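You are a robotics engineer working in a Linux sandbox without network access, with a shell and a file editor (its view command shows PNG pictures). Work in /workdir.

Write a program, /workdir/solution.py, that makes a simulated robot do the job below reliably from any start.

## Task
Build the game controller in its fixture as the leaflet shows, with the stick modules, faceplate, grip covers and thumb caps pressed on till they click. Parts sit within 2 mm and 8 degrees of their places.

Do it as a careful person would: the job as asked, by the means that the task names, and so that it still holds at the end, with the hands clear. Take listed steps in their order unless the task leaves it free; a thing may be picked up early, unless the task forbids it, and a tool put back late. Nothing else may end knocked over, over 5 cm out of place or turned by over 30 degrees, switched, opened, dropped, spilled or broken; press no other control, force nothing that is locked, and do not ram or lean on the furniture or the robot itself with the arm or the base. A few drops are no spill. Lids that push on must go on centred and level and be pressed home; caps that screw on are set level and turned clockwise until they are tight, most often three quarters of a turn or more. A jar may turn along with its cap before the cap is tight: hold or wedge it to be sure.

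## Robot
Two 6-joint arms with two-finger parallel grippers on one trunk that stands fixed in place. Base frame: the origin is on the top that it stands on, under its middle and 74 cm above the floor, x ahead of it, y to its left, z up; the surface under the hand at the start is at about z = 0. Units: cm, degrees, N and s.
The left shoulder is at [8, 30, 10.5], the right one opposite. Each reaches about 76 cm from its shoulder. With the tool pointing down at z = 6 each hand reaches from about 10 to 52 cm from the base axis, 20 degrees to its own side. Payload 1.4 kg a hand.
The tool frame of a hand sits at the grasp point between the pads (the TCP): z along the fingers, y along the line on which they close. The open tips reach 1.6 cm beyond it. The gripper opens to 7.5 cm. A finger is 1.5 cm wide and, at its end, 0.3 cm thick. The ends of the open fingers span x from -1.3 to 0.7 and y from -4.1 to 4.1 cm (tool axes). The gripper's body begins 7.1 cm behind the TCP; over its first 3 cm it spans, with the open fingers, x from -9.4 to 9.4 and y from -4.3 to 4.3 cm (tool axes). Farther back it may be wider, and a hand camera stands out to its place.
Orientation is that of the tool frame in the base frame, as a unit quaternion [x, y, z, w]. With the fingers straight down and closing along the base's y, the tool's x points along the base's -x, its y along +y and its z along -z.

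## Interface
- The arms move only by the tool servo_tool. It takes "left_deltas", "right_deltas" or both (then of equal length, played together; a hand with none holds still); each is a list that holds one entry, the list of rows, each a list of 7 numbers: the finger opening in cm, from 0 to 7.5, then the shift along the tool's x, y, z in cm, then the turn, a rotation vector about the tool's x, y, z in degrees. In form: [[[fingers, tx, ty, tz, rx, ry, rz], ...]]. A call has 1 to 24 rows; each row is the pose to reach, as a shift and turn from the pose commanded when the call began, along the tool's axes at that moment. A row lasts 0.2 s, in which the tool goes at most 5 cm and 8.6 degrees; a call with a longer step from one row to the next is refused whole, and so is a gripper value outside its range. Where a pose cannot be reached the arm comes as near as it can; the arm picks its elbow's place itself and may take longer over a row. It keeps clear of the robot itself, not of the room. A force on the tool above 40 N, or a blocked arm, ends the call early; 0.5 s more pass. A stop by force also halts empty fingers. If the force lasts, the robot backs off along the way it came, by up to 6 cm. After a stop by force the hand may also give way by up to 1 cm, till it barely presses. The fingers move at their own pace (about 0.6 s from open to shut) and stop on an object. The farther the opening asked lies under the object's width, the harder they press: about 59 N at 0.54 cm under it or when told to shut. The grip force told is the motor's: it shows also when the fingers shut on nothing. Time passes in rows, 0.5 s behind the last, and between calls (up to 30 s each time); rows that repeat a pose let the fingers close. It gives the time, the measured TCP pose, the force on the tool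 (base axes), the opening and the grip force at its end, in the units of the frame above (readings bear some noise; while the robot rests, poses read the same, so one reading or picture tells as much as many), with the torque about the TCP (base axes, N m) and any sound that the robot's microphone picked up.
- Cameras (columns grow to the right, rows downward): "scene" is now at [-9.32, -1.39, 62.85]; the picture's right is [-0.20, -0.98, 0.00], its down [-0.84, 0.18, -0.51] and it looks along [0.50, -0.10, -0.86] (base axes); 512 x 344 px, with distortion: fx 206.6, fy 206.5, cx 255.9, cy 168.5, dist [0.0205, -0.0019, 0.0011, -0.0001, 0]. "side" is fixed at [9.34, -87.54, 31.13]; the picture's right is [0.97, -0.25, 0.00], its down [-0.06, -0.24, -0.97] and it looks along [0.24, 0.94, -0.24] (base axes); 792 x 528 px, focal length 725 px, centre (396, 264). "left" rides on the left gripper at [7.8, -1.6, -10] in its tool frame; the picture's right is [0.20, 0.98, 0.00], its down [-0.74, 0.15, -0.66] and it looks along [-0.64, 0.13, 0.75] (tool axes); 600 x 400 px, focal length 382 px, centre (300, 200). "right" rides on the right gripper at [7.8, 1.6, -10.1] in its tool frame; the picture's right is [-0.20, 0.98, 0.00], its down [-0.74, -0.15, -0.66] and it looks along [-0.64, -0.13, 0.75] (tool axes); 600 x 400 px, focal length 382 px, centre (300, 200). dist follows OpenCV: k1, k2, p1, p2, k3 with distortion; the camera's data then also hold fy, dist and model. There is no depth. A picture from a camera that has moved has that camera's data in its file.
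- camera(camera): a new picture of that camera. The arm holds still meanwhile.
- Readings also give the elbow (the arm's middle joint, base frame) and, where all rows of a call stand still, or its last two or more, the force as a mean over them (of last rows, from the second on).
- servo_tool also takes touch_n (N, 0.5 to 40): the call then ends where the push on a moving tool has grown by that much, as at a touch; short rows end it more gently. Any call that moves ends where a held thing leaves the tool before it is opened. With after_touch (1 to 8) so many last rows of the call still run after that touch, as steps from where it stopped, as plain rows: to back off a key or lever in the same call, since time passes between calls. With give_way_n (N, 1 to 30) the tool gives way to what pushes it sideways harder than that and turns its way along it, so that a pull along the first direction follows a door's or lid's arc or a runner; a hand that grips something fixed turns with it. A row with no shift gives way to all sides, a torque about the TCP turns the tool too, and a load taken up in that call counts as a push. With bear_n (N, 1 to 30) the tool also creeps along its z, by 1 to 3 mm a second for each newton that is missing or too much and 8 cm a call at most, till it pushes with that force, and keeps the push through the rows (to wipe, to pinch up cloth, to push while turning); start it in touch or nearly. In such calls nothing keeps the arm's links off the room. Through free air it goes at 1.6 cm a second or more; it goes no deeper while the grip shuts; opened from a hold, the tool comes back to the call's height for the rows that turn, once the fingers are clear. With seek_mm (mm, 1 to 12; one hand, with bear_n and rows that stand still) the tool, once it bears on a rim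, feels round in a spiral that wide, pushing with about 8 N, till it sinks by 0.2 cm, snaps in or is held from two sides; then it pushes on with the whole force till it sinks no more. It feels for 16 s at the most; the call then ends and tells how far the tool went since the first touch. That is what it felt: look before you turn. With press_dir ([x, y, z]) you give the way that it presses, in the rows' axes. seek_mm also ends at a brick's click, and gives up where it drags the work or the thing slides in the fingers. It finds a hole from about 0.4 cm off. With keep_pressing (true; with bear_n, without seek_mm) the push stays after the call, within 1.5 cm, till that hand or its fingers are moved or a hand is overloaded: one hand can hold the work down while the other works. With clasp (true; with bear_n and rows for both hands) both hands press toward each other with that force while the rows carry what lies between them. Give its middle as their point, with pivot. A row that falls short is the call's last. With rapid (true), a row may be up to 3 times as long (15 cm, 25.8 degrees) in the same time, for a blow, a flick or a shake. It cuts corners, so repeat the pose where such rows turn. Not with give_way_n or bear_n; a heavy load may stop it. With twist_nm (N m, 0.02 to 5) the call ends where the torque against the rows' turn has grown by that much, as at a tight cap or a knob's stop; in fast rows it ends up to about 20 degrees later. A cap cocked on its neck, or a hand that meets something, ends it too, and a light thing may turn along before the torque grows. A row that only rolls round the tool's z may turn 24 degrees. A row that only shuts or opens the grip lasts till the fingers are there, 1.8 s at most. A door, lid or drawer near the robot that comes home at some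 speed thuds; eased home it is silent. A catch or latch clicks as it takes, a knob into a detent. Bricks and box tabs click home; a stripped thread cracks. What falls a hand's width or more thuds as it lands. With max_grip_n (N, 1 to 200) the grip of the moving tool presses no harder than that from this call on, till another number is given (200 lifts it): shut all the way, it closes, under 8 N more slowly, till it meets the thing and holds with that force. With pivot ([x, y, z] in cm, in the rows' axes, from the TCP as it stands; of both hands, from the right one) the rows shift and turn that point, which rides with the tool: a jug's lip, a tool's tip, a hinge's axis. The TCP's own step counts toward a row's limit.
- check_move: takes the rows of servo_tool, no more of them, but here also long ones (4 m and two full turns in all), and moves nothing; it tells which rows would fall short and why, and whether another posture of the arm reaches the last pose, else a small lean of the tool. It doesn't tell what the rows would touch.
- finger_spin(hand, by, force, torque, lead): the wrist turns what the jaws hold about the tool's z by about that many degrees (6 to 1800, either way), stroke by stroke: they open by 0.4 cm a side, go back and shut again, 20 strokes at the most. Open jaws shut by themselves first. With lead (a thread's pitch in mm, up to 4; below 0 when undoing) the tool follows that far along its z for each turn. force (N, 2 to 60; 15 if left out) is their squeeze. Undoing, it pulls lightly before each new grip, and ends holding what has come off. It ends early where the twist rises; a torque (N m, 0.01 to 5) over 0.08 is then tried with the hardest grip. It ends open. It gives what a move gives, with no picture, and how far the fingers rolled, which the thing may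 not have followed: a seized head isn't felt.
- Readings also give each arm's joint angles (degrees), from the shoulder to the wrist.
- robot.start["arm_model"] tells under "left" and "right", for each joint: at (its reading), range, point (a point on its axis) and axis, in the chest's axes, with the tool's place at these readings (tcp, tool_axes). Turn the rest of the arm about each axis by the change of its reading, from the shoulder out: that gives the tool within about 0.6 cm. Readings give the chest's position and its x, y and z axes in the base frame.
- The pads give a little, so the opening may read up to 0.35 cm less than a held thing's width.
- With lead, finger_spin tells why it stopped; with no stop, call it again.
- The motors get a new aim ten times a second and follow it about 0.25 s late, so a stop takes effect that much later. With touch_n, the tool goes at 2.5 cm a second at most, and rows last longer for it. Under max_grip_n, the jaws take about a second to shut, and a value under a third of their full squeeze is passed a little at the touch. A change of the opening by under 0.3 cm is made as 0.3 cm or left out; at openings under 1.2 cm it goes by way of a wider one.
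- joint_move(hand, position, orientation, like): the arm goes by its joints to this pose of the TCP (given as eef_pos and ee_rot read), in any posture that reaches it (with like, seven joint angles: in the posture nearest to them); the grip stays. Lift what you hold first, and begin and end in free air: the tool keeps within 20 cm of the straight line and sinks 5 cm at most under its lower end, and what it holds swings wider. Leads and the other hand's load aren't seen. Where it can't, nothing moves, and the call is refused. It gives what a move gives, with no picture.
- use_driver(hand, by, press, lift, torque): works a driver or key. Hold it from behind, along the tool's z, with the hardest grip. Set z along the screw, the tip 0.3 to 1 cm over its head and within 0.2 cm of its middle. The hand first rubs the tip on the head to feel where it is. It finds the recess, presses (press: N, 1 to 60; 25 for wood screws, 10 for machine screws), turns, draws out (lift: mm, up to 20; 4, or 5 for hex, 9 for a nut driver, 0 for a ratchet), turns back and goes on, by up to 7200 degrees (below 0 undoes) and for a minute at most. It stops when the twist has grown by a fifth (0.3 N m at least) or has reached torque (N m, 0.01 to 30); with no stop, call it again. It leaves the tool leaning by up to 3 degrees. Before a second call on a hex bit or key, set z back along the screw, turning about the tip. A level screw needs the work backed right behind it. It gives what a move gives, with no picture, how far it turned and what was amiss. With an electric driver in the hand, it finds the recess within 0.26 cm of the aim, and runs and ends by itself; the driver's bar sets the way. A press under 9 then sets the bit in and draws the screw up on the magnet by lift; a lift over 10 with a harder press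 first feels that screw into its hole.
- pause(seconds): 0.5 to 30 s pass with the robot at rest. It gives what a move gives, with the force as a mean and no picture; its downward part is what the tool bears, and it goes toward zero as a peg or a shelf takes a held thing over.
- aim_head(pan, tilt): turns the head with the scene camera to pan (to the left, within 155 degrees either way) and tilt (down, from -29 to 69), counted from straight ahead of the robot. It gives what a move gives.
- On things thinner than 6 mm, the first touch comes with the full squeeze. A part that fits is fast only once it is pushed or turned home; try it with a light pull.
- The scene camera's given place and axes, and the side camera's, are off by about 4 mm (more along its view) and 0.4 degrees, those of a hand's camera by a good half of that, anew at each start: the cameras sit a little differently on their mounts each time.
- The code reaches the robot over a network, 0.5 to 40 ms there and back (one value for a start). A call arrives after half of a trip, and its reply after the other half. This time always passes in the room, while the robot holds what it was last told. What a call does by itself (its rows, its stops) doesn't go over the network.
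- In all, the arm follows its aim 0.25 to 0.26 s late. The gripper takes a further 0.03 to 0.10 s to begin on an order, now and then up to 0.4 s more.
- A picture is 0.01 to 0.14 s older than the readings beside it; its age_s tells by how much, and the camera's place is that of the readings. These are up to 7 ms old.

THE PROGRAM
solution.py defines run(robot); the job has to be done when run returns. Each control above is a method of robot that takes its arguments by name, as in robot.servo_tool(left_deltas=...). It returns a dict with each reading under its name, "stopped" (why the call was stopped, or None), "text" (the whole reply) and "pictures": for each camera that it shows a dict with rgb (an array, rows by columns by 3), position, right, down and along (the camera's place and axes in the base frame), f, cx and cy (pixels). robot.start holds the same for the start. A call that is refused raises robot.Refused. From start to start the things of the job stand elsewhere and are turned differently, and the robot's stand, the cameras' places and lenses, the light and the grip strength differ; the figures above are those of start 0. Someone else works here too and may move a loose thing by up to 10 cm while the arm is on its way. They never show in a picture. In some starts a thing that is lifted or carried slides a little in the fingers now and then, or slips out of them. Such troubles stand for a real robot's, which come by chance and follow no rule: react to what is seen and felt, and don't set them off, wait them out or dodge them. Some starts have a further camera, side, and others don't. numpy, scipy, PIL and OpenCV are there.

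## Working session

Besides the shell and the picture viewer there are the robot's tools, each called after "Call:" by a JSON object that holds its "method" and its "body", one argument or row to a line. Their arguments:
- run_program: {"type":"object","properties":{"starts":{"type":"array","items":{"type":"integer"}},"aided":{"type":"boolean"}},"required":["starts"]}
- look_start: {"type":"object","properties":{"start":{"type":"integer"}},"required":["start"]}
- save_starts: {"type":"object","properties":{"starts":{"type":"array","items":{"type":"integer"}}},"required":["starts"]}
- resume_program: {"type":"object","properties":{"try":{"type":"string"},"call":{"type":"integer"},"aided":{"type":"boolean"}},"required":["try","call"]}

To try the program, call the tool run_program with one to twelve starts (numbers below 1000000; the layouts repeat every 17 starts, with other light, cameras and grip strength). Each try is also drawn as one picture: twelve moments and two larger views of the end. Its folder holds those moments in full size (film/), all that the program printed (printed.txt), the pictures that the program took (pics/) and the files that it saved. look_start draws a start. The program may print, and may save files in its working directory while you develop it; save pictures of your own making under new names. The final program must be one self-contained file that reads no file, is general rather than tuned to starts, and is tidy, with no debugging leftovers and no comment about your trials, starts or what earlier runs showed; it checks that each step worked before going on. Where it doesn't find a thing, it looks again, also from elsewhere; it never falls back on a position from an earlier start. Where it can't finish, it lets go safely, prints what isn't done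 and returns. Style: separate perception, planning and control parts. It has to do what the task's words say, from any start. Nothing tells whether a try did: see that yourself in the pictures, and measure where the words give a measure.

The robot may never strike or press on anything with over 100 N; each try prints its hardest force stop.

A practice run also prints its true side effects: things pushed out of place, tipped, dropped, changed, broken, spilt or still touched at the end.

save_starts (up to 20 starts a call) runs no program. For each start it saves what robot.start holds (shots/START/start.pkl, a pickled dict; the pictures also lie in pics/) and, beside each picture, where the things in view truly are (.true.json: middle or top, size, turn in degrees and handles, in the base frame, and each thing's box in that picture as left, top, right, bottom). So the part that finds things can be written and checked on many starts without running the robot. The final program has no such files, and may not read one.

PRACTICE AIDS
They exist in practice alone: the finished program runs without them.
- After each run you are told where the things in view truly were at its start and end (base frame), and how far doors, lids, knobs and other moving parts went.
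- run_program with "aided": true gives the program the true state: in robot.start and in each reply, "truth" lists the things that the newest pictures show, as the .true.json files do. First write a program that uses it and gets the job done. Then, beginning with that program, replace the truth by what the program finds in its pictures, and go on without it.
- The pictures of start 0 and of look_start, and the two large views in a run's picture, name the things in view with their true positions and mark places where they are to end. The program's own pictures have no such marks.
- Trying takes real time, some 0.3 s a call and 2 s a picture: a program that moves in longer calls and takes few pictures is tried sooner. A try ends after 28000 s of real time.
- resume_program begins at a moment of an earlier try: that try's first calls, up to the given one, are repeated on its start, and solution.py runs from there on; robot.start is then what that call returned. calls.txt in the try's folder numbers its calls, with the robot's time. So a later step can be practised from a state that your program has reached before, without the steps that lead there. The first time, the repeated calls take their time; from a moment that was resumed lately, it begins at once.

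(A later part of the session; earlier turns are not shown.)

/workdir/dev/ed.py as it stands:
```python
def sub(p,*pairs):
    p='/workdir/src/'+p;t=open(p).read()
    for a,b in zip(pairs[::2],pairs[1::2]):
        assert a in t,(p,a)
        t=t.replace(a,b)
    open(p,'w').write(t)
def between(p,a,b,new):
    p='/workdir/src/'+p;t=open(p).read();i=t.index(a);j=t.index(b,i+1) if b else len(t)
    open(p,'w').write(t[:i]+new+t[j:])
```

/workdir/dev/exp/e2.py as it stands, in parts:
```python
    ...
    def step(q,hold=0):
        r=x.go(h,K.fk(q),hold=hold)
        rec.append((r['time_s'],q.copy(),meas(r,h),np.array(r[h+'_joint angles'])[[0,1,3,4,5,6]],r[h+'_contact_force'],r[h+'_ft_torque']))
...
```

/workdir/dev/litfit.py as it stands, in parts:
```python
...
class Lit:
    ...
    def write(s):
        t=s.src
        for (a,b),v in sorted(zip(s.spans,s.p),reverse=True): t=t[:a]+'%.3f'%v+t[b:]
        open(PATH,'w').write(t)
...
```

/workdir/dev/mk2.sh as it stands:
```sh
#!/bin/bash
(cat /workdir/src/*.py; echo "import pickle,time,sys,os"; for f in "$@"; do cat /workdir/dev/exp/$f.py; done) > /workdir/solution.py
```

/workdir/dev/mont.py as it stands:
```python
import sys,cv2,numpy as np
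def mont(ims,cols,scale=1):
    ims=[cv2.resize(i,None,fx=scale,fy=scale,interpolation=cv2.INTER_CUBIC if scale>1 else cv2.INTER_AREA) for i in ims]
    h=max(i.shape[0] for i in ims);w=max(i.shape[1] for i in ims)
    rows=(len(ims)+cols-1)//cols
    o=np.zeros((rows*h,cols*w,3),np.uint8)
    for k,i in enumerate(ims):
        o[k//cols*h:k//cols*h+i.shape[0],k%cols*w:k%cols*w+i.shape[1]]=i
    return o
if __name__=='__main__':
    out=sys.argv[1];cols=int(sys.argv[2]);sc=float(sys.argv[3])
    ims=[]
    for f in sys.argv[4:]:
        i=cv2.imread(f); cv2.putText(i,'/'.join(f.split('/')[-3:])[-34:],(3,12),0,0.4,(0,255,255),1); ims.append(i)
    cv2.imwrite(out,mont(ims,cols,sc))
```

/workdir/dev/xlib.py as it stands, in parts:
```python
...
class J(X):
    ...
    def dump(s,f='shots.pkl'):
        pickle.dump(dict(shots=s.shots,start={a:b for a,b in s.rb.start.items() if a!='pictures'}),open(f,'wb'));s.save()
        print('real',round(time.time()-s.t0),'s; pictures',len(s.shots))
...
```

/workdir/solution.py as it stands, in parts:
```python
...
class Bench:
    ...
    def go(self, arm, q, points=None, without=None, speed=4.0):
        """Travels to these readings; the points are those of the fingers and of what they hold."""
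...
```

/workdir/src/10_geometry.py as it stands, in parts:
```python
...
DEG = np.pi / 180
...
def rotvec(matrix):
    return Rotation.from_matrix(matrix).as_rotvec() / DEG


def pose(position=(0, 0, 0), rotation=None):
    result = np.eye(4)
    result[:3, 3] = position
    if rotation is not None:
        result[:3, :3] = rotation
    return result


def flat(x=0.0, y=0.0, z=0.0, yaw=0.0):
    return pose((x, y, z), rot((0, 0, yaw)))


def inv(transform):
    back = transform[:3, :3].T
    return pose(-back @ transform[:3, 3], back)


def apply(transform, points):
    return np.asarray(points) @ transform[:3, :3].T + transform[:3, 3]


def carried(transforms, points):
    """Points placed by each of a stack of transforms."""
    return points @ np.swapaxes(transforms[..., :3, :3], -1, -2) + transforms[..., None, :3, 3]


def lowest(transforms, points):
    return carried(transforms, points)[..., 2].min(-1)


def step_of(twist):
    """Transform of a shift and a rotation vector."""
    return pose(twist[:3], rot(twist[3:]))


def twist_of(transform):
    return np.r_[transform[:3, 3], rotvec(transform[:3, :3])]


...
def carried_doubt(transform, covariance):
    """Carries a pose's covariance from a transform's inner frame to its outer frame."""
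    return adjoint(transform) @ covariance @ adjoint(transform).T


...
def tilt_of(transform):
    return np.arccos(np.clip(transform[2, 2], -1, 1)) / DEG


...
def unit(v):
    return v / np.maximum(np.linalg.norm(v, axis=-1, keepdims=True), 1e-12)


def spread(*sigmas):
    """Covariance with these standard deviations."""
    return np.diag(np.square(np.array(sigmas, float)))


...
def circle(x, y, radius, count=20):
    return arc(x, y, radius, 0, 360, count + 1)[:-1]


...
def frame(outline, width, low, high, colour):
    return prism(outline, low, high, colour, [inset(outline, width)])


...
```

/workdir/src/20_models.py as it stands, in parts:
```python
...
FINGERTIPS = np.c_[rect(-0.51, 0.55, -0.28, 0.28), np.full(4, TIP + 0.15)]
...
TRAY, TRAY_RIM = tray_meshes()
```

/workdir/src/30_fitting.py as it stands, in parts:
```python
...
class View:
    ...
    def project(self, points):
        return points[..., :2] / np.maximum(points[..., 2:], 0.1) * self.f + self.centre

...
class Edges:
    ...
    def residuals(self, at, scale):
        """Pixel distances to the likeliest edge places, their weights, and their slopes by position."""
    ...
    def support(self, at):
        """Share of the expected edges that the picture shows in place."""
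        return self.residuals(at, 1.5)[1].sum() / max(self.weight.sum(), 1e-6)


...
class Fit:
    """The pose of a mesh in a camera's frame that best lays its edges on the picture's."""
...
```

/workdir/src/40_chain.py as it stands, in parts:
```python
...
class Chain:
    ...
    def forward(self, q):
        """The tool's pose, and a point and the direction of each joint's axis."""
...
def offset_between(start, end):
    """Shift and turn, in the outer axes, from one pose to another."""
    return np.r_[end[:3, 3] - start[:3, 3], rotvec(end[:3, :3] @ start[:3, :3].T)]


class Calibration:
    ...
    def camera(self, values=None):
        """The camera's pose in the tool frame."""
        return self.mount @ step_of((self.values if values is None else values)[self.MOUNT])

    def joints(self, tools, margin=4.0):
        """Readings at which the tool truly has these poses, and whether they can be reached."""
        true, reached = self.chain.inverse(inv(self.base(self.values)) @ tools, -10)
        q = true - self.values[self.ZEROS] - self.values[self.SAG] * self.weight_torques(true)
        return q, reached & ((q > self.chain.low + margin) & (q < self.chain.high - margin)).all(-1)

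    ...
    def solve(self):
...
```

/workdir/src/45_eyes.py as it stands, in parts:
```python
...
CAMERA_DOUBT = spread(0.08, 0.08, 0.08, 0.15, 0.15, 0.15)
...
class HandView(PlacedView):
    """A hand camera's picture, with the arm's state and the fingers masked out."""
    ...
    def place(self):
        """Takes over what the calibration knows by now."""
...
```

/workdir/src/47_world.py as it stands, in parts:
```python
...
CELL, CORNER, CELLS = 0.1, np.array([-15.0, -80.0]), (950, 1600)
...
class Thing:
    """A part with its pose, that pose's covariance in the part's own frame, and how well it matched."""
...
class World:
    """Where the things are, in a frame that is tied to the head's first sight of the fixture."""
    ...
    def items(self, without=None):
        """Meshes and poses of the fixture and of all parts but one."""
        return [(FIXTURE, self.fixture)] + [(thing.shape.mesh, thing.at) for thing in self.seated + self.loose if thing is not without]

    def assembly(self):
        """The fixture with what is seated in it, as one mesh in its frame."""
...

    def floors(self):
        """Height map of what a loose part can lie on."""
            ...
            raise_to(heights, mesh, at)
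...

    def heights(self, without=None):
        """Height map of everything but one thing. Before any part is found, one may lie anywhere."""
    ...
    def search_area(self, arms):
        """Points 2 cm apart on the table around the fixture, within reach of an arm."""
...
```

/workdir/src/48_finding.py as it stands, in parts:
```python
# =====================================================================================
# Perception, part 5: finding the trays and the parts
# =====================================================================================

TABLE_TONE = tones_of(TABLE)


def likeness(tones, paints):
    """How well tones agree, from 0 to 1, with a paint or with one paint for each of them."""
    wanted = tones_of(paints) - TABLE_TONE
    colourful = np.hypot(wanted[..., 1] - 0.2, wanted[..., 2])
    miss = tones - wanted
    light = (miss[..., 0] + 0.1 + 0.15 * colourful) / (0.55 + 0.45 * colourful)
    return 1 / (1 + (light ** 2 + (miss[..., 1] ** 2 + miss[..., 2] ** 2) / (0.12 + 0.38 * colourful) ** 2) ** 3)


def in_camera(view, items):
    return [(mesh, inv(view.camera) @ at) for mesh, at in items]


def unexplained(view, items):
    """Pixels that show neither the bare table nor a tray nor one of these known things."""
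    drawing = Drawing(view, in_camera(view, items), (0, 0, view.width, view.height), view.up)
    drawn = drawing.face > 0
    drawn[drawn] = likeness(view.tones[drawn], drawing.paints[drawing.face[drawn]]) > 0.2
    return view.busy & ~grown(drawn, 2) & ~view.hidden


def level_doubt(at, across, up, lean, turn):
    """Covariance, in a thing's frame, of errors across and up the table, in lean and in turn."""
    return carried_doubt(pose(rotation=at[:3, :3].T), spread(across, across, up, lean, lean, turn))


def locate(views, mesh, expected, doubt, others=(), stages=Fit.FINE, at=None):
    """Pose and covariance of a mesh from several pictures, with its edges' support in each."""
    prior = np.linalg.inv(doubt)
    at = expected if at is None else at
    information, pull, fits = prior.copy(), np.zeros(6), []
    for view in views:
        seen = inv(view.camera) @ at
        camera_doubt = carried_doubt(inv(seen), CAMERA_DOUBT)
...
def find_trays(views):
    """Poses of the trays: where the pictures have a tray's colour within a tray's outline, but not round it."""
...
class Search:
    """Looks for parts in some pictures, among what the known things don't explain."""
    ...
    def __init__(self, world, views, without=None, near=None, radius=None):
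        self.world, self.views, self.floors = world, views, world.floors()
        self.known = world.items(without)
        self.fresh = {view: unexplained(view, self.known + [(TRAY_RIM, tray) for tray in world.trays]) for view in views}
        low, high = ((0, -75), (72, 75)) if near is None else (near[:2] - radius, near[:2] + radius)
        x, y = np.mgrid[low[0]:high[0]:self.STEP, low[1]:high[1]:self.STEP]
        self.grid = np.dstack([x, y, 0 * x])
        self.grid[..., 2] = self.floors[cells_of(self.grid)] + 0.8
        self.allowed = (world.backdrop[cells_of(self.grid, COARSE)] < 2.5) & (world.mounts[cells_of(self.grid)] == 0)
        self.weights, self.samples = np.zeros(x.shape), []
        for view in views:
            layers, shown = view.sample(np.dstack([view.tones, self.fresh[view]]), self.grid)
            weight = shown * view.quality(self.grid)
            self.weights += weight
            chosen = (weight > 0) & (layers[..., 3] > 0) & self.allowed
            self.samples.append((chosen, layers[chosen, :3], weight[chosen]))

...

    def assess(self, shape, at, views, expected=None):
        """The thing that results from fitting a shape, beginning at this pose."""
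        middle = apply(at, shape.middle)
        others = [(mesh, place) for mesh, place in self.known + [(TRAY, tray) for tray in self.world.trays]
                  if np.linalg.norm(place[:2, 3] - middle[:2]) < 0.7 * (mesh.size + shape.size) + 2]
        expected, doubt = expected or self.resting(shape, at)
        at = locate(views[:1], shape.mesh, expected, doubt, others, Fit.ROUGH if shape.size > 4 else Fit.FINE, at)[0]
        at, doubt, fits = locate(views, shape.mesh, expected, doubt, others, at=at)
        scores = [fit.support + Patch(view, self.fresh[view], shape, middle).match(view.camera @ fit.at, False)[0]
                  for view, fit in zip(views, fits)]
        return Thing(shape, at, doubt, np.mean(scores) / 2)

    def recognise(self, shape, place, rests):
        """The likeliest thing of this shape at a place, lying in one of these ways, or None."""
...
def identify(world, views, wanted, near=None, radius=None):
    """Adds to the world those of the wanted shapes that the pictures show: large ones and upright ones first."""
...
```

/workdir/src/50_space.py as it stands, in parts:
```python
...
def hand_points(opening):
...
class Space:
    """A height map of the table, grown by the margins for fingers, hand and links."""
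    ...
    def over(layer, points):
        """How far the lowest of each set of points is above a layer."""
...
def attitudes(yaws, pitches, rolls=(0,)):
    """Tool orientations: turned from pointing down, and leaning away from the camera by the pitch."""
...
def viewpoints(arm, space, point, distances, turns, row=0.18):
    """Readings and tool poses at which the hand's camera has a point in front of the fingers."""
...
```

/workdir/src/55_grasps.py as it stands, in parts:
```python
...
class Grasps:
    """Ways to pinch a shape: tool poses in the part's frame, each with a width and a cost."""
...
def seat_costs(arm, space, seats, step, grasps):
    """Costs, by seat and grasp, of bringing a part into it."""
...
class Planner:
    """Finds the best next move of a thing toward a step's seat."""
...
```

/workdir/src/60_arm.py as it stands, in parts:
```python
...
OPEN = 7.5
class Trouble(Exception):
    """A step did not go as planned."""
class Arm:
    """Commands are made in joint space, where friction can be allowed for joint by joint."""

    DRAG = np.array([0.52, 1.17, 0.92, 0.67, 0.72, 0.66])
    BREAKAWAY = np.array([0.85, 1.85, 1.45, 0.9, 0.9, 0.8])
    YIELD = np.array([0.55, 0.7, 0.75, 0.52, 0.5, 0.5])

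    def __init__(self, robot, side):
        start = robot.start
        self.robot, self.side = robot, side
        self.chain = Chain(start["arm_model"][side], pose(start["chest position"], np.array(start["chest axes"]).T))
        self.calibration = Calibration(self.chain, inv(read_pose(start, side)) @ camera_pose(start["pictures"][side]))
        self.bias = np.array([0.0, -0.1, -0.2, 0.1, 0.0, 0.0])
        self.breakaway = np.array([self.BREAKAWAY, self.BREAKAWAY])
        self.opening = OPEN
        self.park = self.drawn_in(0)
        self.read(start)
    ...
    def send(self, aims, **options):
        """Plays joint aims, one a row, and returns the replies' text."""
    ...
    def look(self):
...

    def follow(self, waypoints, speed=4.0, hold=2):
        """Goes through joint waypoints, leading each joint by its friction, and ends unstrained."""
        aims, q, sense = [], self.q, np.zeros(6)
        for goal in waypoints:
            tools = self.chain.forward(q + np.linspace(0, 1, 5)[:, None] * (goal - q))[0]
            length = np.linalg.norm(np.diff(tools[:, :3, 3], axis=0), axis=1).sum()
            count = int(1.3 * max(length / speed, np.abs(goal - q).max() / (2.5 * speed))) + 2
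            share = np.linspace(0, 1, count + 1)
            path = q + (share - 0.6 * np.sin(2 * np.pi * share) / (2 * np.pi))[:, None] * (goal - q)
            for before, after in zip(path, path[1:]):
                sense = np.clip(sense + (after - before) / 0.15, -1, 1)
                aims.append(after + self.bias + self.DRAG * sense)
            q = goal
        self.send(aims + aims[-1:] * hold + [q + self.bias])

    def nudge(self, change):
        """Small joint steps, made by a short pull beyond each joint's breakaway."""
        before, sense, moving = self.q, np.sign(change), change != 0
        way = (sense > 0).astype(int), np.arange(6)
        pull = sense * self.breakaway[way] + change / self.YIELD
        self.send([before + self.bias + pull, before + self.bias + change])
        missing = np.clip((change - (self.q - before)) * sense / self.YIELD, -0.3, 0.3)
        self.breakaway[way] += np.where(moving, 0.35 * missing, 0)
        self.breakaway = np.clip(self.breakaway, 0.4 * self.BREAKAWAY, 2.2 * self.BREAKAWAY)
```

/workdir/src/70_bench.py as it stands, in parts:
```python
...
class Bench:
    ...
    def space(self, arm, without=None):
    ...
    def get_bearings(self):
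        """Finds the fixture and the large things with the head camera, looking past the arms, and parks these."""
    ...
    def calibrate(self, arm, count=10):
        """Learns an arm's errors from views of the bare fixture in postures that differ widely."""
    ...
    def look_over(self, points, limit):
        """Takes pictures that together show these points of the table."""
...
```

```bash
cd /workdir/dev; python3 - <<'E'
from ed import *
sub('60_arm.py','''    YIELD = np.array([0.55, 0.7, 0.75, 0.52, 0.5, 0.5])
''','''    YIELD = np.array([0.55, 0.7, 0.75, 0.52, 0.5, 0.5])
    SCATTER = 0.07
    STIFFNESS = np.array([1.4, 1.4, 1.4, 0.2, 0.2, 0.2])
''')
open('/workdir/src/60_arm.py','a').write('''
    def set_fingers(self, opening, **options):
        self.opening = min(opening, OPEN)
        self.send([self.aim], **options)

    def jacobian(self, point):
        """True shift of a point that rides with the tool, and turn, for a degree of each joint."""
        moved = self.calibration.tool(self.q + 0.1 * np.eye(6)) @ inv(self.calibration.tool(self.q))
        return np.vstack([(carried(moved, point[None])[:, 0] - point).T, rotvec(moved[:, :3, :3]).T]) / 0.1

    def shift_to(self, tool, speed=2.0):
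        """Goes straight to a tool pose nearby."""
        start = self.calibration.tool(self.q)
        count = 1 + int(np.linalg.norm(tool[:3, 3] - start[:3, 3]) / 2)
        q, reached = self.calibration.joints(np.array([start @ step_of(twist_of(inv(start) @ tool) * (k + 1) / count)
                                                       for k in range(count)]), 1.0)
        if not reached.all():
            raise Trouble("the %s arm can't go that way" % self.side)
        self.follow(q, speed, smooth=True)

    def trim(self, carried_pose, goal, tolerance, above=0.0, tries=4):
        """Nudges the fewest joints till a pose in the tool frame is at its goal, or a dip above it. Says if it was."""
        for attempt in range(tries):
            at = self.tool() @ carried_pose
            jacobian = self.jacobian(at[:3, 3])
            along_dip = np.eye(6) - np.outer(jacobian[:, 1] / jacobian[2, 1] * (1, 1, 0, 1, 1, 1), np.eye(6)[2]) * (above > 0)
            error = (along_dip @ offset_between(at, goal) + (0, 0, above, 0, 0, 0)) / tolerance
            jacobian = along_dip @ jacobian / np.array(tolerance)[:, None]
            LOG('trim', np.round(error, 1))  #D
            if error @ error < 1.5:
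                return attempt == 0
            options = []
            for chosen in list(product((0, 1), repeat=6))[1:]:
                part = jacobian * chosen
                change = np.linalg.solve(part.T @ part + 0.5 * np.eye(6), part.T @ error)
                options.append((np.sum((part @ change - error) ** 2) + np.sum((part * self.SCATTER) ** 2), change))
            change = min(options, key=lambda option: option[0])[1]
            self.nudge(change / max(1.0, np.abs(change).max() / 1.5))
        return False

    def dip(self, point, depth):
        """Lowers a point by the shoulder alone, while the other joints stick. Returns how far it sank."""
        before, rate = self.q[1], -self.jacobian(point)[2, 1]
        aim = self.aim.copy()
        aim[1] = before + self.bias[1] + max(self.DRAG[1] + depth / rate, self.breakaway[1, 1] + 0.2)
        self.send([aim] * 2)
        aim[1] = self.q[1] + self.bias[1]
        self.send([aim])
        return (self.q[1] - before) * rate

    def press(self, point, forces):
        """Pushes a point straight down, harder and harder till something clicks. Says if it did."""
        lead = -self.jacobian(point)[2] / DEG / 100 / self.STIFFNESS
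        base, clicked, last = self.q + self.bias + (0, self.DRAG[1], 0, 0, 0, 0), False, 0
        for force in forces:
            clicked = "click" in self.send([base + lead * newtons for newtons in (*np.linspace(last, force, 4)[1:], force)])
            LOG('press', force, self.force, self.q - base, self.reply['text'].split('stops so far')[-1][3:80])  #D
            last = force
            if clicked:
                break
        self.send([self.aim + share * (self.q + self.bias - self.aim) for share in (0.4, 0.8, 1.0)])
        return clicked
''')
between('60_arm.py','    def follow(','    def nudge','''    def follow(self, waypoints, speed=4.0, smooth=False):
        """Goes through joint waypoints, leading each joint by its friction, and ends unstrained."""
        stops, aims, sense = np.vstack([self.q, waypoints]), [], np.zeros(6)
        for leg in [stops] if smooth else zip(stops, stops[1:]):
            def at(shares):
                return np.transpose([np.interp(shares, np.linspace(0, 1, len(leg)), joint) for joint in np.transpose(leg)])

            length = np.linalg.norm(np.diff(self.chain.forward(at(np.linspace(0, 1, 5)))[0][:, :3, 3], axis=0), axis=1).sum()
            share = np.linspace(0, 1, int(1.3 * max(length, np.abs(leg[-1] - leg[0]).max() / 2.5) / speed) + 3)
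            path = at(share - 0.6 * np.sin(2 * np.pi * share) / (2 * np.pi))
            for before, after in zip(path, path[1:]):
                sense = np.clip(sense + (after - before) / 0.15, -1, 1)
                aims.append(after + self.bias + self.DRAG * sense)
        self.send(aims + aims[-1:] * 2 + [stops[-1] + self.bias])

''')
open('/workdir/src/49_holding.py','w').write('''# =====================================================================================
# Perception, part 6: a part in the hand, and its seat
# =====================================================================================


def neighbours(world, place, reach, without=None):
    """Meshes and poses of the known things that come near a place."""
    return [(mesh, at) for mesh, at in world.items(without) + [(TRAY, tray) for tray in world.trays]
            if np.linalg.norm(at[:2, 3] - place[:2]) < 0.7 * mesh.size + reach]


def follow_up(view, world, thing, across):
    """The pose of a thing that may have shifted a little over the table, and its edges' support."""
    others = neighbours(world, thing.middle, thing.shape.size + 2, thing)
    doubt = thing.doubt + level_doubt(thing.at, across, 0.02, 0.1, 10 * across)
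    at, _, (fit,) = locate([view], thing.shape.mesh, thing.at, doubt, others, Fit.ROUGH if across > 0.15 else Fit.FINE)
    return view.camera @ fit.at, fit.support


class Hold:
    """A thing between an arm's fingers, with its pose in the tool frame."""

    def __init__(self, arm, thing, grasp, view, world):
        """The view shows the fingers shut on the thing while that still stands where it stood."""
        self.arm, self.thing, self.shape, self.width = arm, thing, thing.shape, float(grasp.widths)
        turns = inv(view.tool) @ thing.at @ self.shape.turns
        was = turns[np.argmax(np.einsum("kij,ji->k", turns[:, :3, :3], grasp.tools[:3, :3]))]
        pad = pose(PAD_SPOT)
        free = twist_of(inv(pad) @ was @ grasp.tools @ pad) * (1, 0, 1, 0, 1, 0)
        self.usual = pad @ step_of(free) @ inv(pad) @ inv(grasp.tools)
        fit = self.fit(view, neighbours(world, thing.middle, self.shape.size + 2, thing), (0.1, 0.02, 1.5), Fit.FINE)
        self.usual = self.pose = view.mount @ fit.at
        self.support = fit.support

    def fit(self, view, others, doubts, stages):
        """Fits the thing near its usual pose, with doubts across and up the table and in its turn about the pads."""
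        across, up, turn = doubts
        at = view.tool @ self.usual
        doubt = level_doubt(at, across, up, 0.1, 0.1) + carried_doubt(inv(self.usual) @ pose(PAD_SPOT), spread(0, 0, 0, turn / 2, turn, turn))
        return Fit(view, self.shape.mesh, inv(view.mount) @ self.usual, doubt, in_camera(view, others), stages)

    def track(self, view, world):
        """Looks whether the thing sits in the fingers as it did, and finds its new pose if not."""
        others = neighbours(world, apply(view.tool, PAD_SPOT), self.shape.size + 6, self.thing)
        fit = self.fit(view, others, (0.03, 0.03, 1.0), Fit.FINE)
        wide = self.fit(view, others, (0.15, 0.4, 8.0), ((20, 10, 5),) + Fit.ROUGH)
        LOG('track', round(fit.support, 2), round(wide.support, 2), twist_of(inv(self.usual) @ view.mount @ fit.at), twist_of(inv(self.usual) @ view.mount @ wide.at))  #D
        if wide.support > fit.support + 0.1:
            fit, self.usual = wide, view.mount @ wide.at
        if fit.support < 0.3:
            raise Trouble("the %s is not in the fingers as it should be" % self.shape.name)
        self.pose = view.mount @ fit.at

    def points(self):
        """Points of the fingers and the thing, in the tool frame."""
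        corners = self.shape.hull[::max(1, len(self.shape.hull) // 24)]
        return np.vstack([hand_points(self.width)[::3], apply(self.pose, np.vstack([corners, corners / 2]))])


def sight_fixture(view, world, others):
    """The fixture's pose by this picture, in the frame in which the arm reckoned its camera."""
    seen = inv(view.camera) @ world.fixture
    fit = Fit(view, world.assembly(), seen, carried_doubt(inv(seen), 4 * CAMERA_DOUBT), in_camera(view, others), Fit.ROUGH)
    if fit.support < 0.35:
        raise Trouble("the fixture is not seen where it was")
    SHOW(view, fit)  #D
    return view.camera @ fit.at
''')
between('48_finding.py','        middle = apply(at, shape.middle)\n        others','        expected, doubt = expected or','''        middle = apply(at, shape.middle)
        others = neighbours(self.world, middle, shape.size + 2, self.without)
''')
sub('48_finding.py',"self.world, self.views, self.floors = world, views, world.floors()\n        self.known = world.items(without)\n","self.world, self.views, self.without, self.floors = world, views, without, world.floors()\n        known = world.items(without) + [(TRAY_RIM, tray) for tray in world.trays]\n","unexplained(view, self.known + [(TRAY_RIM, tray) for tray in world.trays]) for","unexplained(view, known) for","def assess(self, shape, at, views, expected=None)","def assess(self, shape, at, views)","expected, doubt = expected or self.resting","expected, doubt = self.resting")
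open('/workdir/src/80_skills.py','w').write('''# =====================================================================================
# Control, part 3: taking parts, putting them down and seating them
# =====================================================================================

GRIP_N = 30.0


class Assembler(Bench):
    """The skills, and the job that is made of them."""

    def look_closely(self, arm, place, size, without=None):
        """Two pictures of a place from different sides."""
        turns = attitudes(range(0, 360, 15), range(-40, 51, 10), (-25, 0, 25))
        distances = np.array((13, 16, 20, 26, 33)) + 0.4 * size
        q, tools = viewpoints(arm, self.space(arm), place, distances, turns, row=0.25)
        eyes = (tools @ arm.calibration.camera())[:, :3, 3] - place
        sides = unit(eyes)
        merit = -0.05 * np.linalg.norm(eyes, axis=1) - 3 * np.maximum(0.72 - sides[:, 2], 0) - 2 * self.hidden_from(place, eyes, without)
        views = []
        for _ in range(min(5, len(q))):
            apart = [np.minimum(np.linalg.norm(sides - unit(view.camera[:3, 3] - place), axis=1), 0.7) for view in views]
            best = np.argmax(merit + 2 * sum(apart) - 0.004 * np.abs(q - arm.q).max(1))
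            merit[np.abs(q - q[best]).max(1) < 10] -= 10
            arm.opening = OPEN
            try:
                self.go(arm, q[best])
            except Trouble:
                continue
            views.append(arm.look())
            if len(views) == 2:
                break
        return views

    def hidden_from(self, place, eyes, without):
        """Whether something stands between a place and each of these eyes, given from that place."""
        sights = place + np.linspace(0.06, 0.8, 30)[:, None] * eyes[:, None]
        return Space.over((self.world.heights(without), CELL), sights) < 0

    def inspect(self, arm, thing):
        """Finds a thing's exact pose. If it isn't there any more, forgets it."""
        views = self.look_closely(arm, thing.middle, thing.shape.size, thing)
        search = Search(self.world, views, thing, thing.middle, 1.0)
        found = search.recognise(thing.shape, thing.middle, thing.shape.rests)
        LOG('inspect', found and (round(found.score, 2), found.middle - thing.middle, round(tilt_of(found.at), 1)))  #D
        if found is None or found.score < 0.5:
            self.world.loose.remove(thing)
            raise Trouble("the %s is not where it was" % thing.shape.name)
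        thing.at, thing.doubt = found.at, found.doubt

    def plan(self, thing, step):
        move = Planner(self.world, {arm: self.space(arm, thing) for arm in self.arms}, thing, step).best()
        if move is None:
            raise Trouble("no way was found to take the %s" % thing.shape.name)
        return move

    def pick(self, thing, move):
        """Comes down over a thing by sight, grips it and lifts it."""
        arm, grasp = move.arm, inv(thing.at) @ move.place @ move.grasp.tools
        tool = thing.at @ grasp
        rise = max(apply(thing.at, thing.shape.hull)[:, 2].max() - lowest(tool, FINGERTIPS) + 1.0, 2.0)
        arm.opening = min(move.opening + 1.0, OPEN)
        self.go(arm, arm.calibration.joints(flat(z=rise) @ tool)[0], hand_points(arm.opening)[::3])
        for across, least in ((0.4, 0.45), (0.1, 0.3)):
            thing.at, support = follow_up(arm.look(), self.world, thing, across)
            LOG('follow', round(support, 2), offset_between(arm.tool(), thing.at @ grasp))  #D
            if support < least:
                raise Trouble("the %s has moved" % thing.shape.name)
            if across > 0.1:
                arm.set_fingers(move.opening)
                arm.trim(pose(PAD_SPOT), flat(z=rise) @ thing.at @ grasp @ pose(PAD_SPOT), (0.15, 0.15, 0.6, 3, 3, 3))
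                arm.shift_to(flat(z=0.08) @ thing.at @ grasp, 1.0)
        arm.trim(pose(PAD_SPOT), thing.at @ grasp @ pose(PAD_SPOT), (0.06, 0.06, 0.06, 1.5, 1.5, 1.5), tries=6)
        arm.set_fingers(0.0, max_grip_n=GRIP_N)
        LOG('grip', arm.width, float(move.grasp.widths), arm.reply[arm.side + '_grasp_force'])  #D
        if not -0.5 < arm.width - move.grasp.widths < 0.3:
            raise Trouble("the fingers missed the %s" % thing.shape.name)
        self.hold = Hold(arm, thing, move.grasp, arm.look(), self.world)
        LOG('hold', round(self.hold.support, 2), twist_of(self.hold.pose @ move.grasp.tools))  #D
        arm.shift_to(flat(z=3.0) @ arm.tool())

    def carry(self, at):
        """Brings the held thing to a pose, and looks at it there."""
        hold, arm = self.hold, self.hold.arm
        q, reached = arm.calibration.joints(at @ inv(hold.pose), 2.0)
        if not reached:
            raise Trouble("the %s can't be brought there as it is held" % hold.shape.name)
        self.go(arm, q, hold.points(), hold.thing, 3.0)
        view = arm.look()
        hold.track(view, self.world)
        return view

    def let_go(self):
        hold, arm = self.hold, self.hold.arm
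        hold.thing.at, self.hold = arm.tool() @ hold.pose, None
        arm.set_fingers(hold.width + 0.5)
        arm.shift_to(flat(z=3.0) @ arm.tool(), 1.0)

    def lower(self, height):
        """Dips the held thing till its lowest point is at a height or it meets something. Says if it met."""
        hold, arm = self.hold, self.hold.arm
        for _ in range(8):
            at = arm.tool() @ hold.pose
            left = lowest(at, hold.shape.hull) - height
            if left < 0.12:
                return False
            depth = np.clip(left, 0.35, 0.5)
            sank = arm.dip(at[:3, 3], depth)
            LOG('dip', round(left, 2), round(sank, 2))  #D
            if sank < 0.5 * depth:
                return True
        return False

    def put_down(self, spot):
        self.carry(flat(z=2.0) @ spot)
        self.hold.arm.shift_to(flat(z=0.3) @ spot @ inv(self.hold.pose), 1.0)
        self.lower(lowest(spot, self.hold.shape.hull) - 0.3)
        self.let_go()

    def choose_seat(self, step):
        """The step's seat in the fixture's frame, in the turn that suits the hold best."""
        hold, seats = self.hold, step.seat @ step.shape.turns
        grasp = Grasps(inv(hold.pose)[None], np.array([hold.width]), None)
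        costs = seat_costs(hold.arm, self.space(hold.arm, hold.thing), flat(z=0.15) @ self.world.fixture @ seats, step, grasp)[:, 0]
        if np.isinf(costs).all():
            raise Trouble("the %s can't be seated as it is held" % hold.shape.name)
        return seats[costs.argmin()]

    def line_up(self, seat, step, view):
        """Trims the held part by sight till it hangs a dip above its seat's entry. Returns the seat's pose."""
        hold, arm = self.hold, self.hold.arm
        radius = step.shape.size / 2 * DEG
        tolerance = (0.025, 0.025, 0.1, *[min(1.0, 0.06 / radius)] * 2, 30 if step.shape.round else min(1.0, 0.03 / radius))
        for attempt in range(7):
            goal = sight_fixture(view, self.world, [(hold.shape.mesh, view.tool @ hold.pose)]) @ seat
            entry = flat(z=step.entry) @ goal
            if (arm.tool() @ hold.pose)[2, 3] > entry[2, 3] + 1.0:
                arm.shift_to(flat(z=0.35) @ entry @ inv(hold.pose), 1.0)
            elif arm.trim(hold.pose, entry, tolerance, 0.25) or attempt == 6:
                break
            view = arm.look()
            hold.track(view, self.world)
        return goal

    def insert(self, step):
        hold, arm, seat = self.hold, self.hold.arm, self.choose_seat(step)
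        view = self.carry(self.world.fixture @ flat(z=step.entry + 2.0) @ seat)
        for _ in range(4):
            goal = self.line_up(seat, step, view)
            self.lower(goal[2, 3] + (step.release if not step.clicks else -0.2))
            view = arm.look()
            hold.track(view, self.world)
            goal = sight_fixture(view, self.world, [(hold.shape.mesh, view.tool @ hold.pose)]) @ seat
            off = twist_of(inv(goal) @ view.tool @ hold.pose)
            LOG('LOWERED', off, step.entry)  #D
            if off[2] < step.entry - 0.12 or step.clicks:
                break
            arm.shift_to(flat(z=1.5) @ arm.tool(), 1.0)
            view = arm.look()
        else:
            raise Trouble("the %s does not go in" % hold.shape.name)
        if step.clicks:
            clicked = arm.press(goal[:3, 3], (8, 15, 22, 30))
            view = arm.look()  #D
            hold.track(view, self.world)  #D
            goal = sight_fixture(view, self.world, [(hold.shape.mesh, view.tool @ hold.pose)]) @ seat  #D
            LOG('PRESSED', clicked, twist_of(inv(goal) @ view.tool @ hold.pose))  #D
        self.let_go()

    def check(self, thing, step):
        """Looks whether a thing sits in a step's seat, and counts it to the assembly if so."""
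        arm = self.working
        arm.set_fingers(OPEN)
        view = arm.look()
        fixture = sight_fixture(view, self.world, [(thing.shape.mesh, thing.at)])
        seat = inv(view.camera) @ fixture @ step.seat
        others = [(self.world.assembly(), inv(view.camera) @ fixture)]
        fit = Fit(view, thing.shape.mesh, seat, spread(0.04, 0.04, 0.3, 2, 2, 3), others, Fit.ROUGH)
        SHOW(view, fit)  #D
        LOG('CHECK', round(fit.support, 2), twist_of(inv(seat) @ fit.at))  #D
        thing.at = self.world.fixture @ step.seat @ inv(seat) @ fit.at
        self.world.loose.remove(thing)
        self.world.seated.append(thing)

    def fit_part(self, step):
        thing = next(thing for thing in self.world.loose if thing.shape is step.shape)
        for _ in range(4):
            self.inspect(self.plan(thing, step).arm, thing)
            move = self.plan(thing, step)
            LOG('MOVE', move.arm.side, round(move.cost, 1), thing.middle, None if move.spot is None else move.spot[:2, 3])  #D
            self.pick(thing, move)
            if move.spot is None:
                self.insert(step)
                return self.check(thing, step)
            self.put_down(move.spot)

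    def prepare(self):
        self.get_bearings()
        for arm in self.arms:
            self.calibrate(arm)
        self.survey = self.look_over(self.world.search_area(self.arms), 24)
        self.world.trays = find_trays(self.survey)
        LOG('missing', [shape.name for shape in identify(self.world, self.survey, [step.shape for step in STEPS])])  #D
''')
E
cat > exp/x.py <<'E'
T00=time.time()
np.set_printoptions(precision=2,suppress=True,linewidth=250,legacy='1.25')
_log=open('log.txt','w');NCALL=[0];SHOTS=[]
def LOG(*a): print(NCALL[0],*a,file=_log,flush=True)
def packed(v): return dict(pic=dict(rgb=v.rgb,f=v.f,cx=v.centre[0]+.5,cy=v.centre[1]+.5),q=v.q,strain=v.strain,width=v.opening,side=v.side,call=v.call)
def SHOW(view,fit):
    im=view.rgb[...,::-1].copy();im=(255*np.clip(im/220,0,1)**.75).astype(np.uint8);im=cv2.resize(im,None,fx=2,fy=2,interpolation=cv2.INTER_CUBIC);e=fit.edges
    if len(e.edge)>=8:
        for q,w in zip(view.project(apply(fit.at,e.points))*2+.5,e.residuals(fit.at,1.5)[1]/np.maximum(e.weight,1e-6)): cv2.circle(im,tuple(int(v) for v in q*8),8,(0,255,0) if w>.35 else (0,0,255),-1,cv2.LINE_AA,3)
    cv2.imwrite(f'fit_{NCALL[0]:04d}.jpg',im[::-1,::-1])
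_look=Arm.look
def _l(arm):
    v=_look(arm);v.opening=arm.width;v.side=arm.side;v.call=NCALL[0];SHOTS.append(packed(v));return v
Arm.look=_l
_ti=Trouble.__init__
def _t(s,m): LOG('TROUBLE',m);_ti(s,m)
Trouble.__init__=_t
def cals(b): return {a.side:(a.calibration.values,a.calibration.mount,a.calibration.sightings,a.calibration.table_tone) for a in b.arms}
class Counted:
    def __init__(s,r): s.r=r;s.start=r.start;s.Refused=r.Refused
    def __getattr__(s,n):
        f=getattr(s.r,n)
        def g(**k):
            o=f(**k);NCALL[0]+=1
            for l in o['text'].split('\n'):
                if any(w in l for w in('sound','click','thud','heard','leant','stopped in')): LOG('  >>',l[:150])
            return o
        return g
def state(b):
    w=b.world;th=lambda L:[(t.shape.name,t.at,t.doubt) for t in L]
    return dict(call=NCALL[0],cal=cals(b),arms=[{k:v for k,v in a.__dict__.items() if k not in('robot','chain','calibration','reply')} for a in b.arms],working=b.working and b.working.side,fixture=w.fixture,backdrop=w.backdrop,trays=w.trays,loose=th(w.loose),seated=th(w.seated),C=[packed(b.views[0])],start={k:v for k,v in b.robot.start.items()})
def restore(robot,D,cls=None):
    class R: start=D['start']
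    b=(cls or Assembler)(R);sh={s.shape.name:s.shape for s in STEPS};b.robot=robot;robot.start=D['start']
    for a,d in zip(b.arms,D['arms']):
        a.__dict__.update(d);a.robot=robot;c=a.calibration;c.values,c.mount,c.sightings,c.table_tone=D['cal'][a.side]
        if a.side==D['working']: b.working=a
    w=b.world=World(D['fixture'],D['backdrop'],[a.chain.points[0] for a in b.arms]);w.trays=D['trays']
    w.loose,w.seated=([Thing(sh[n],at,d) for n,at,d in D[k]] for k in('loose','seated'))
    s=D['C'][0];v=HandView(s['pic'],next(a for a in b.arms if a.side==s['side']).calibration,s['q'],s['strain'],s['width']);v.opening=s['width'];v.side=s['side'];v.call=0;b.views=[v];NCALL[0]=D['call']
    return b
def save(b):
    if b.world: pickle.dump(dict(state(b),S=[packed(v) for v in getattr(b,'survey',[])],C=[packed(v) for v in b.views],shots=SHOTS),open('D.pkl','wb'))
E
cat > exp/e12.py <<'E'
def run(robot):
    robot=Counted(robot);b=Assembler(robot)
    try:
        b.prepare()
        a=b.working;K=[]
        for j in range(6):
            t=[]
            for s in(1,-1):
                d=np.zeros(6);d[j]=s*.8*a.DRAG[j];a.send([a.q+a.bias+d]*1);a.send([a.aim]*3)
                J=a.chain.jacobian(a.q);t.append((J[:3,j]/DEG/100@a.force+J[3:,j]@np.array(a.reply[a.side+'_ft_torque']),(a.aim-a.q)[j]))
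            K.append((t[0][0]-t[1][0])/(t[0][1]-t[1][1]))
        a.send([a.q+a.bias]);print('K',np.array(K))
        for k,st in enumerate(STEPS[:6]):
            pickle.dump(state(b),open(f'state{k}.pkl','wb'));LOG('=====',k,st.shape.name)
            b.fit_part(st)
        pickle.dump(state(b),open(f'state{k+1}.pkl','wb'))
    finally:
        save(b);print(round(time.time()-T00))
E
sed -i 's/^np.set_printoptions.*/np.set_printoptions(precision=3,suppress=True,linewidth=200,legacy="1.25")\nLOG=SHOW=lambda *a:None/' core.py
./mk2.sh x e12; cd /tmp; python3 -c "import sys;sys.path.insert(0,'/workdir');import solution"
```

```text
(no output)
```

Call:
{"method": "run_program", "body": {
  "starts": [32]
}}

```text
start 32: the program crashed; ended at 433 s after 321 calls; force stops 0; side effects: none; picture: runs/018_start32/film.png
truly, at the start (base frame, cm): battery pack middle [45.6, 22.7, 0.5], turned 120.0 degrees; main circuit board middle [43.6, 46.1, 1.8], turned -94.0 degrees; rumble motor middle [16.6, 38.2, 0.7], turned 22.0 degrees; shoulder button middle [18.7, 53.4, 0.8], turned -140.0 degrees; rumble motor middle [46.6, 30.3, 0.7], turned 171.0 degrees; shoulder button middle [20.9, 33.3, 0.8], turned -124.0 degrees; yellow face button middle [39.1, 20.9, 0.9], turned -97.0 degrees; red face button middle [49.9, 14.5, 0.9], turned -153.0 degrees; blue face button middle [32.3, -2.7, 1.3], turned 57.0 degrees; green face button middle [13.1, 3.5, 0.9], turned -61.0 degrees; direction pad middle [18.8, 17.0, 1.0], turned -102.0 degrees; centre button middle [45.6, 12.8, 0.8], turned -29.0 degrees; white faceplate middle [41.7, -0.8, 1.5], turned -91.0 degrees; orange stick module middle [7.6, 48.0, 1.1], turned 25.0 degrees; orange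 thumb cap middle [18.2, 23.1, 0.9], turned -88.0 degrees; left grip cover middle [41.4, 64.3, 1.0], turned -62.0 degrees
truly, at the end (base frame, cm): battery pack middle [32.7, 23.9, 2.0], turned 89.0 degrees; main circuit board middle [43.6, 46.1, 1.8], turned -94.0 degrees; rumble motor middle [28.7, 17.5, 2.9], turned -90.0 degrees; shoulder button middle [36.3, 27.9, 2.8], turned -90.0 degrees; rumble motor middle [28.8, 30.5, 2.9], turned -91.0 degrees; shoulder button middle [12.4, 30.9, 0.8], turned -126.0 degrees; yellow face button middle [39.1, 20.9, 0.9], turned -97.0 degrees; red face button middle [49.9, 14.5, 0.9], turned -153.0 degrees; blue face button middle [32.3, -2.7, 1.3], turned 57.0 degrees; green face button middle [13.1, 3.5, 0.9], turned -61.0 degrees; direction pad middle [18.8, 17.0, 1.0], turned -102.0 degrees; centre button middle [45.6, 12.8, 0.8], turned -29.0 degrees; white faceplate middle [41.7, -0.8, 1.5], turned -91.0 degrees; orange stick module middle [7.6, 48.0, 1.1], turned 25.0 degrees; orange thumb cap middle [18.2, 23.1, 0.9], turned -88.0 degrees; left grip cover middle [41.4, 64.3, 1.0], turned -62.0 degrees
K [-0.57 -0.47 -0.99 -0.87 -0.28 -0.16]
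153
Traceback (most recent call last):
  File "solution.py", line 2361, in run
    b.fit_part(st)
    ~~~~~~~~~~^^^^
  File "solution.py", line 2287, in fit_part
    self.inspect(self.plan(thing, step).arm, thing)
    ~~~~~~~~~~~~^^^^^^^^^^^^^^^^^^^^^^^^^^^^^^^^^^^
  File "solution.py", line 2147, in inspect
    raise Trouble("the %s is not where it was" % thing.shape.name)
<run_path>.Trouble: the shoulder button is not where it was
```

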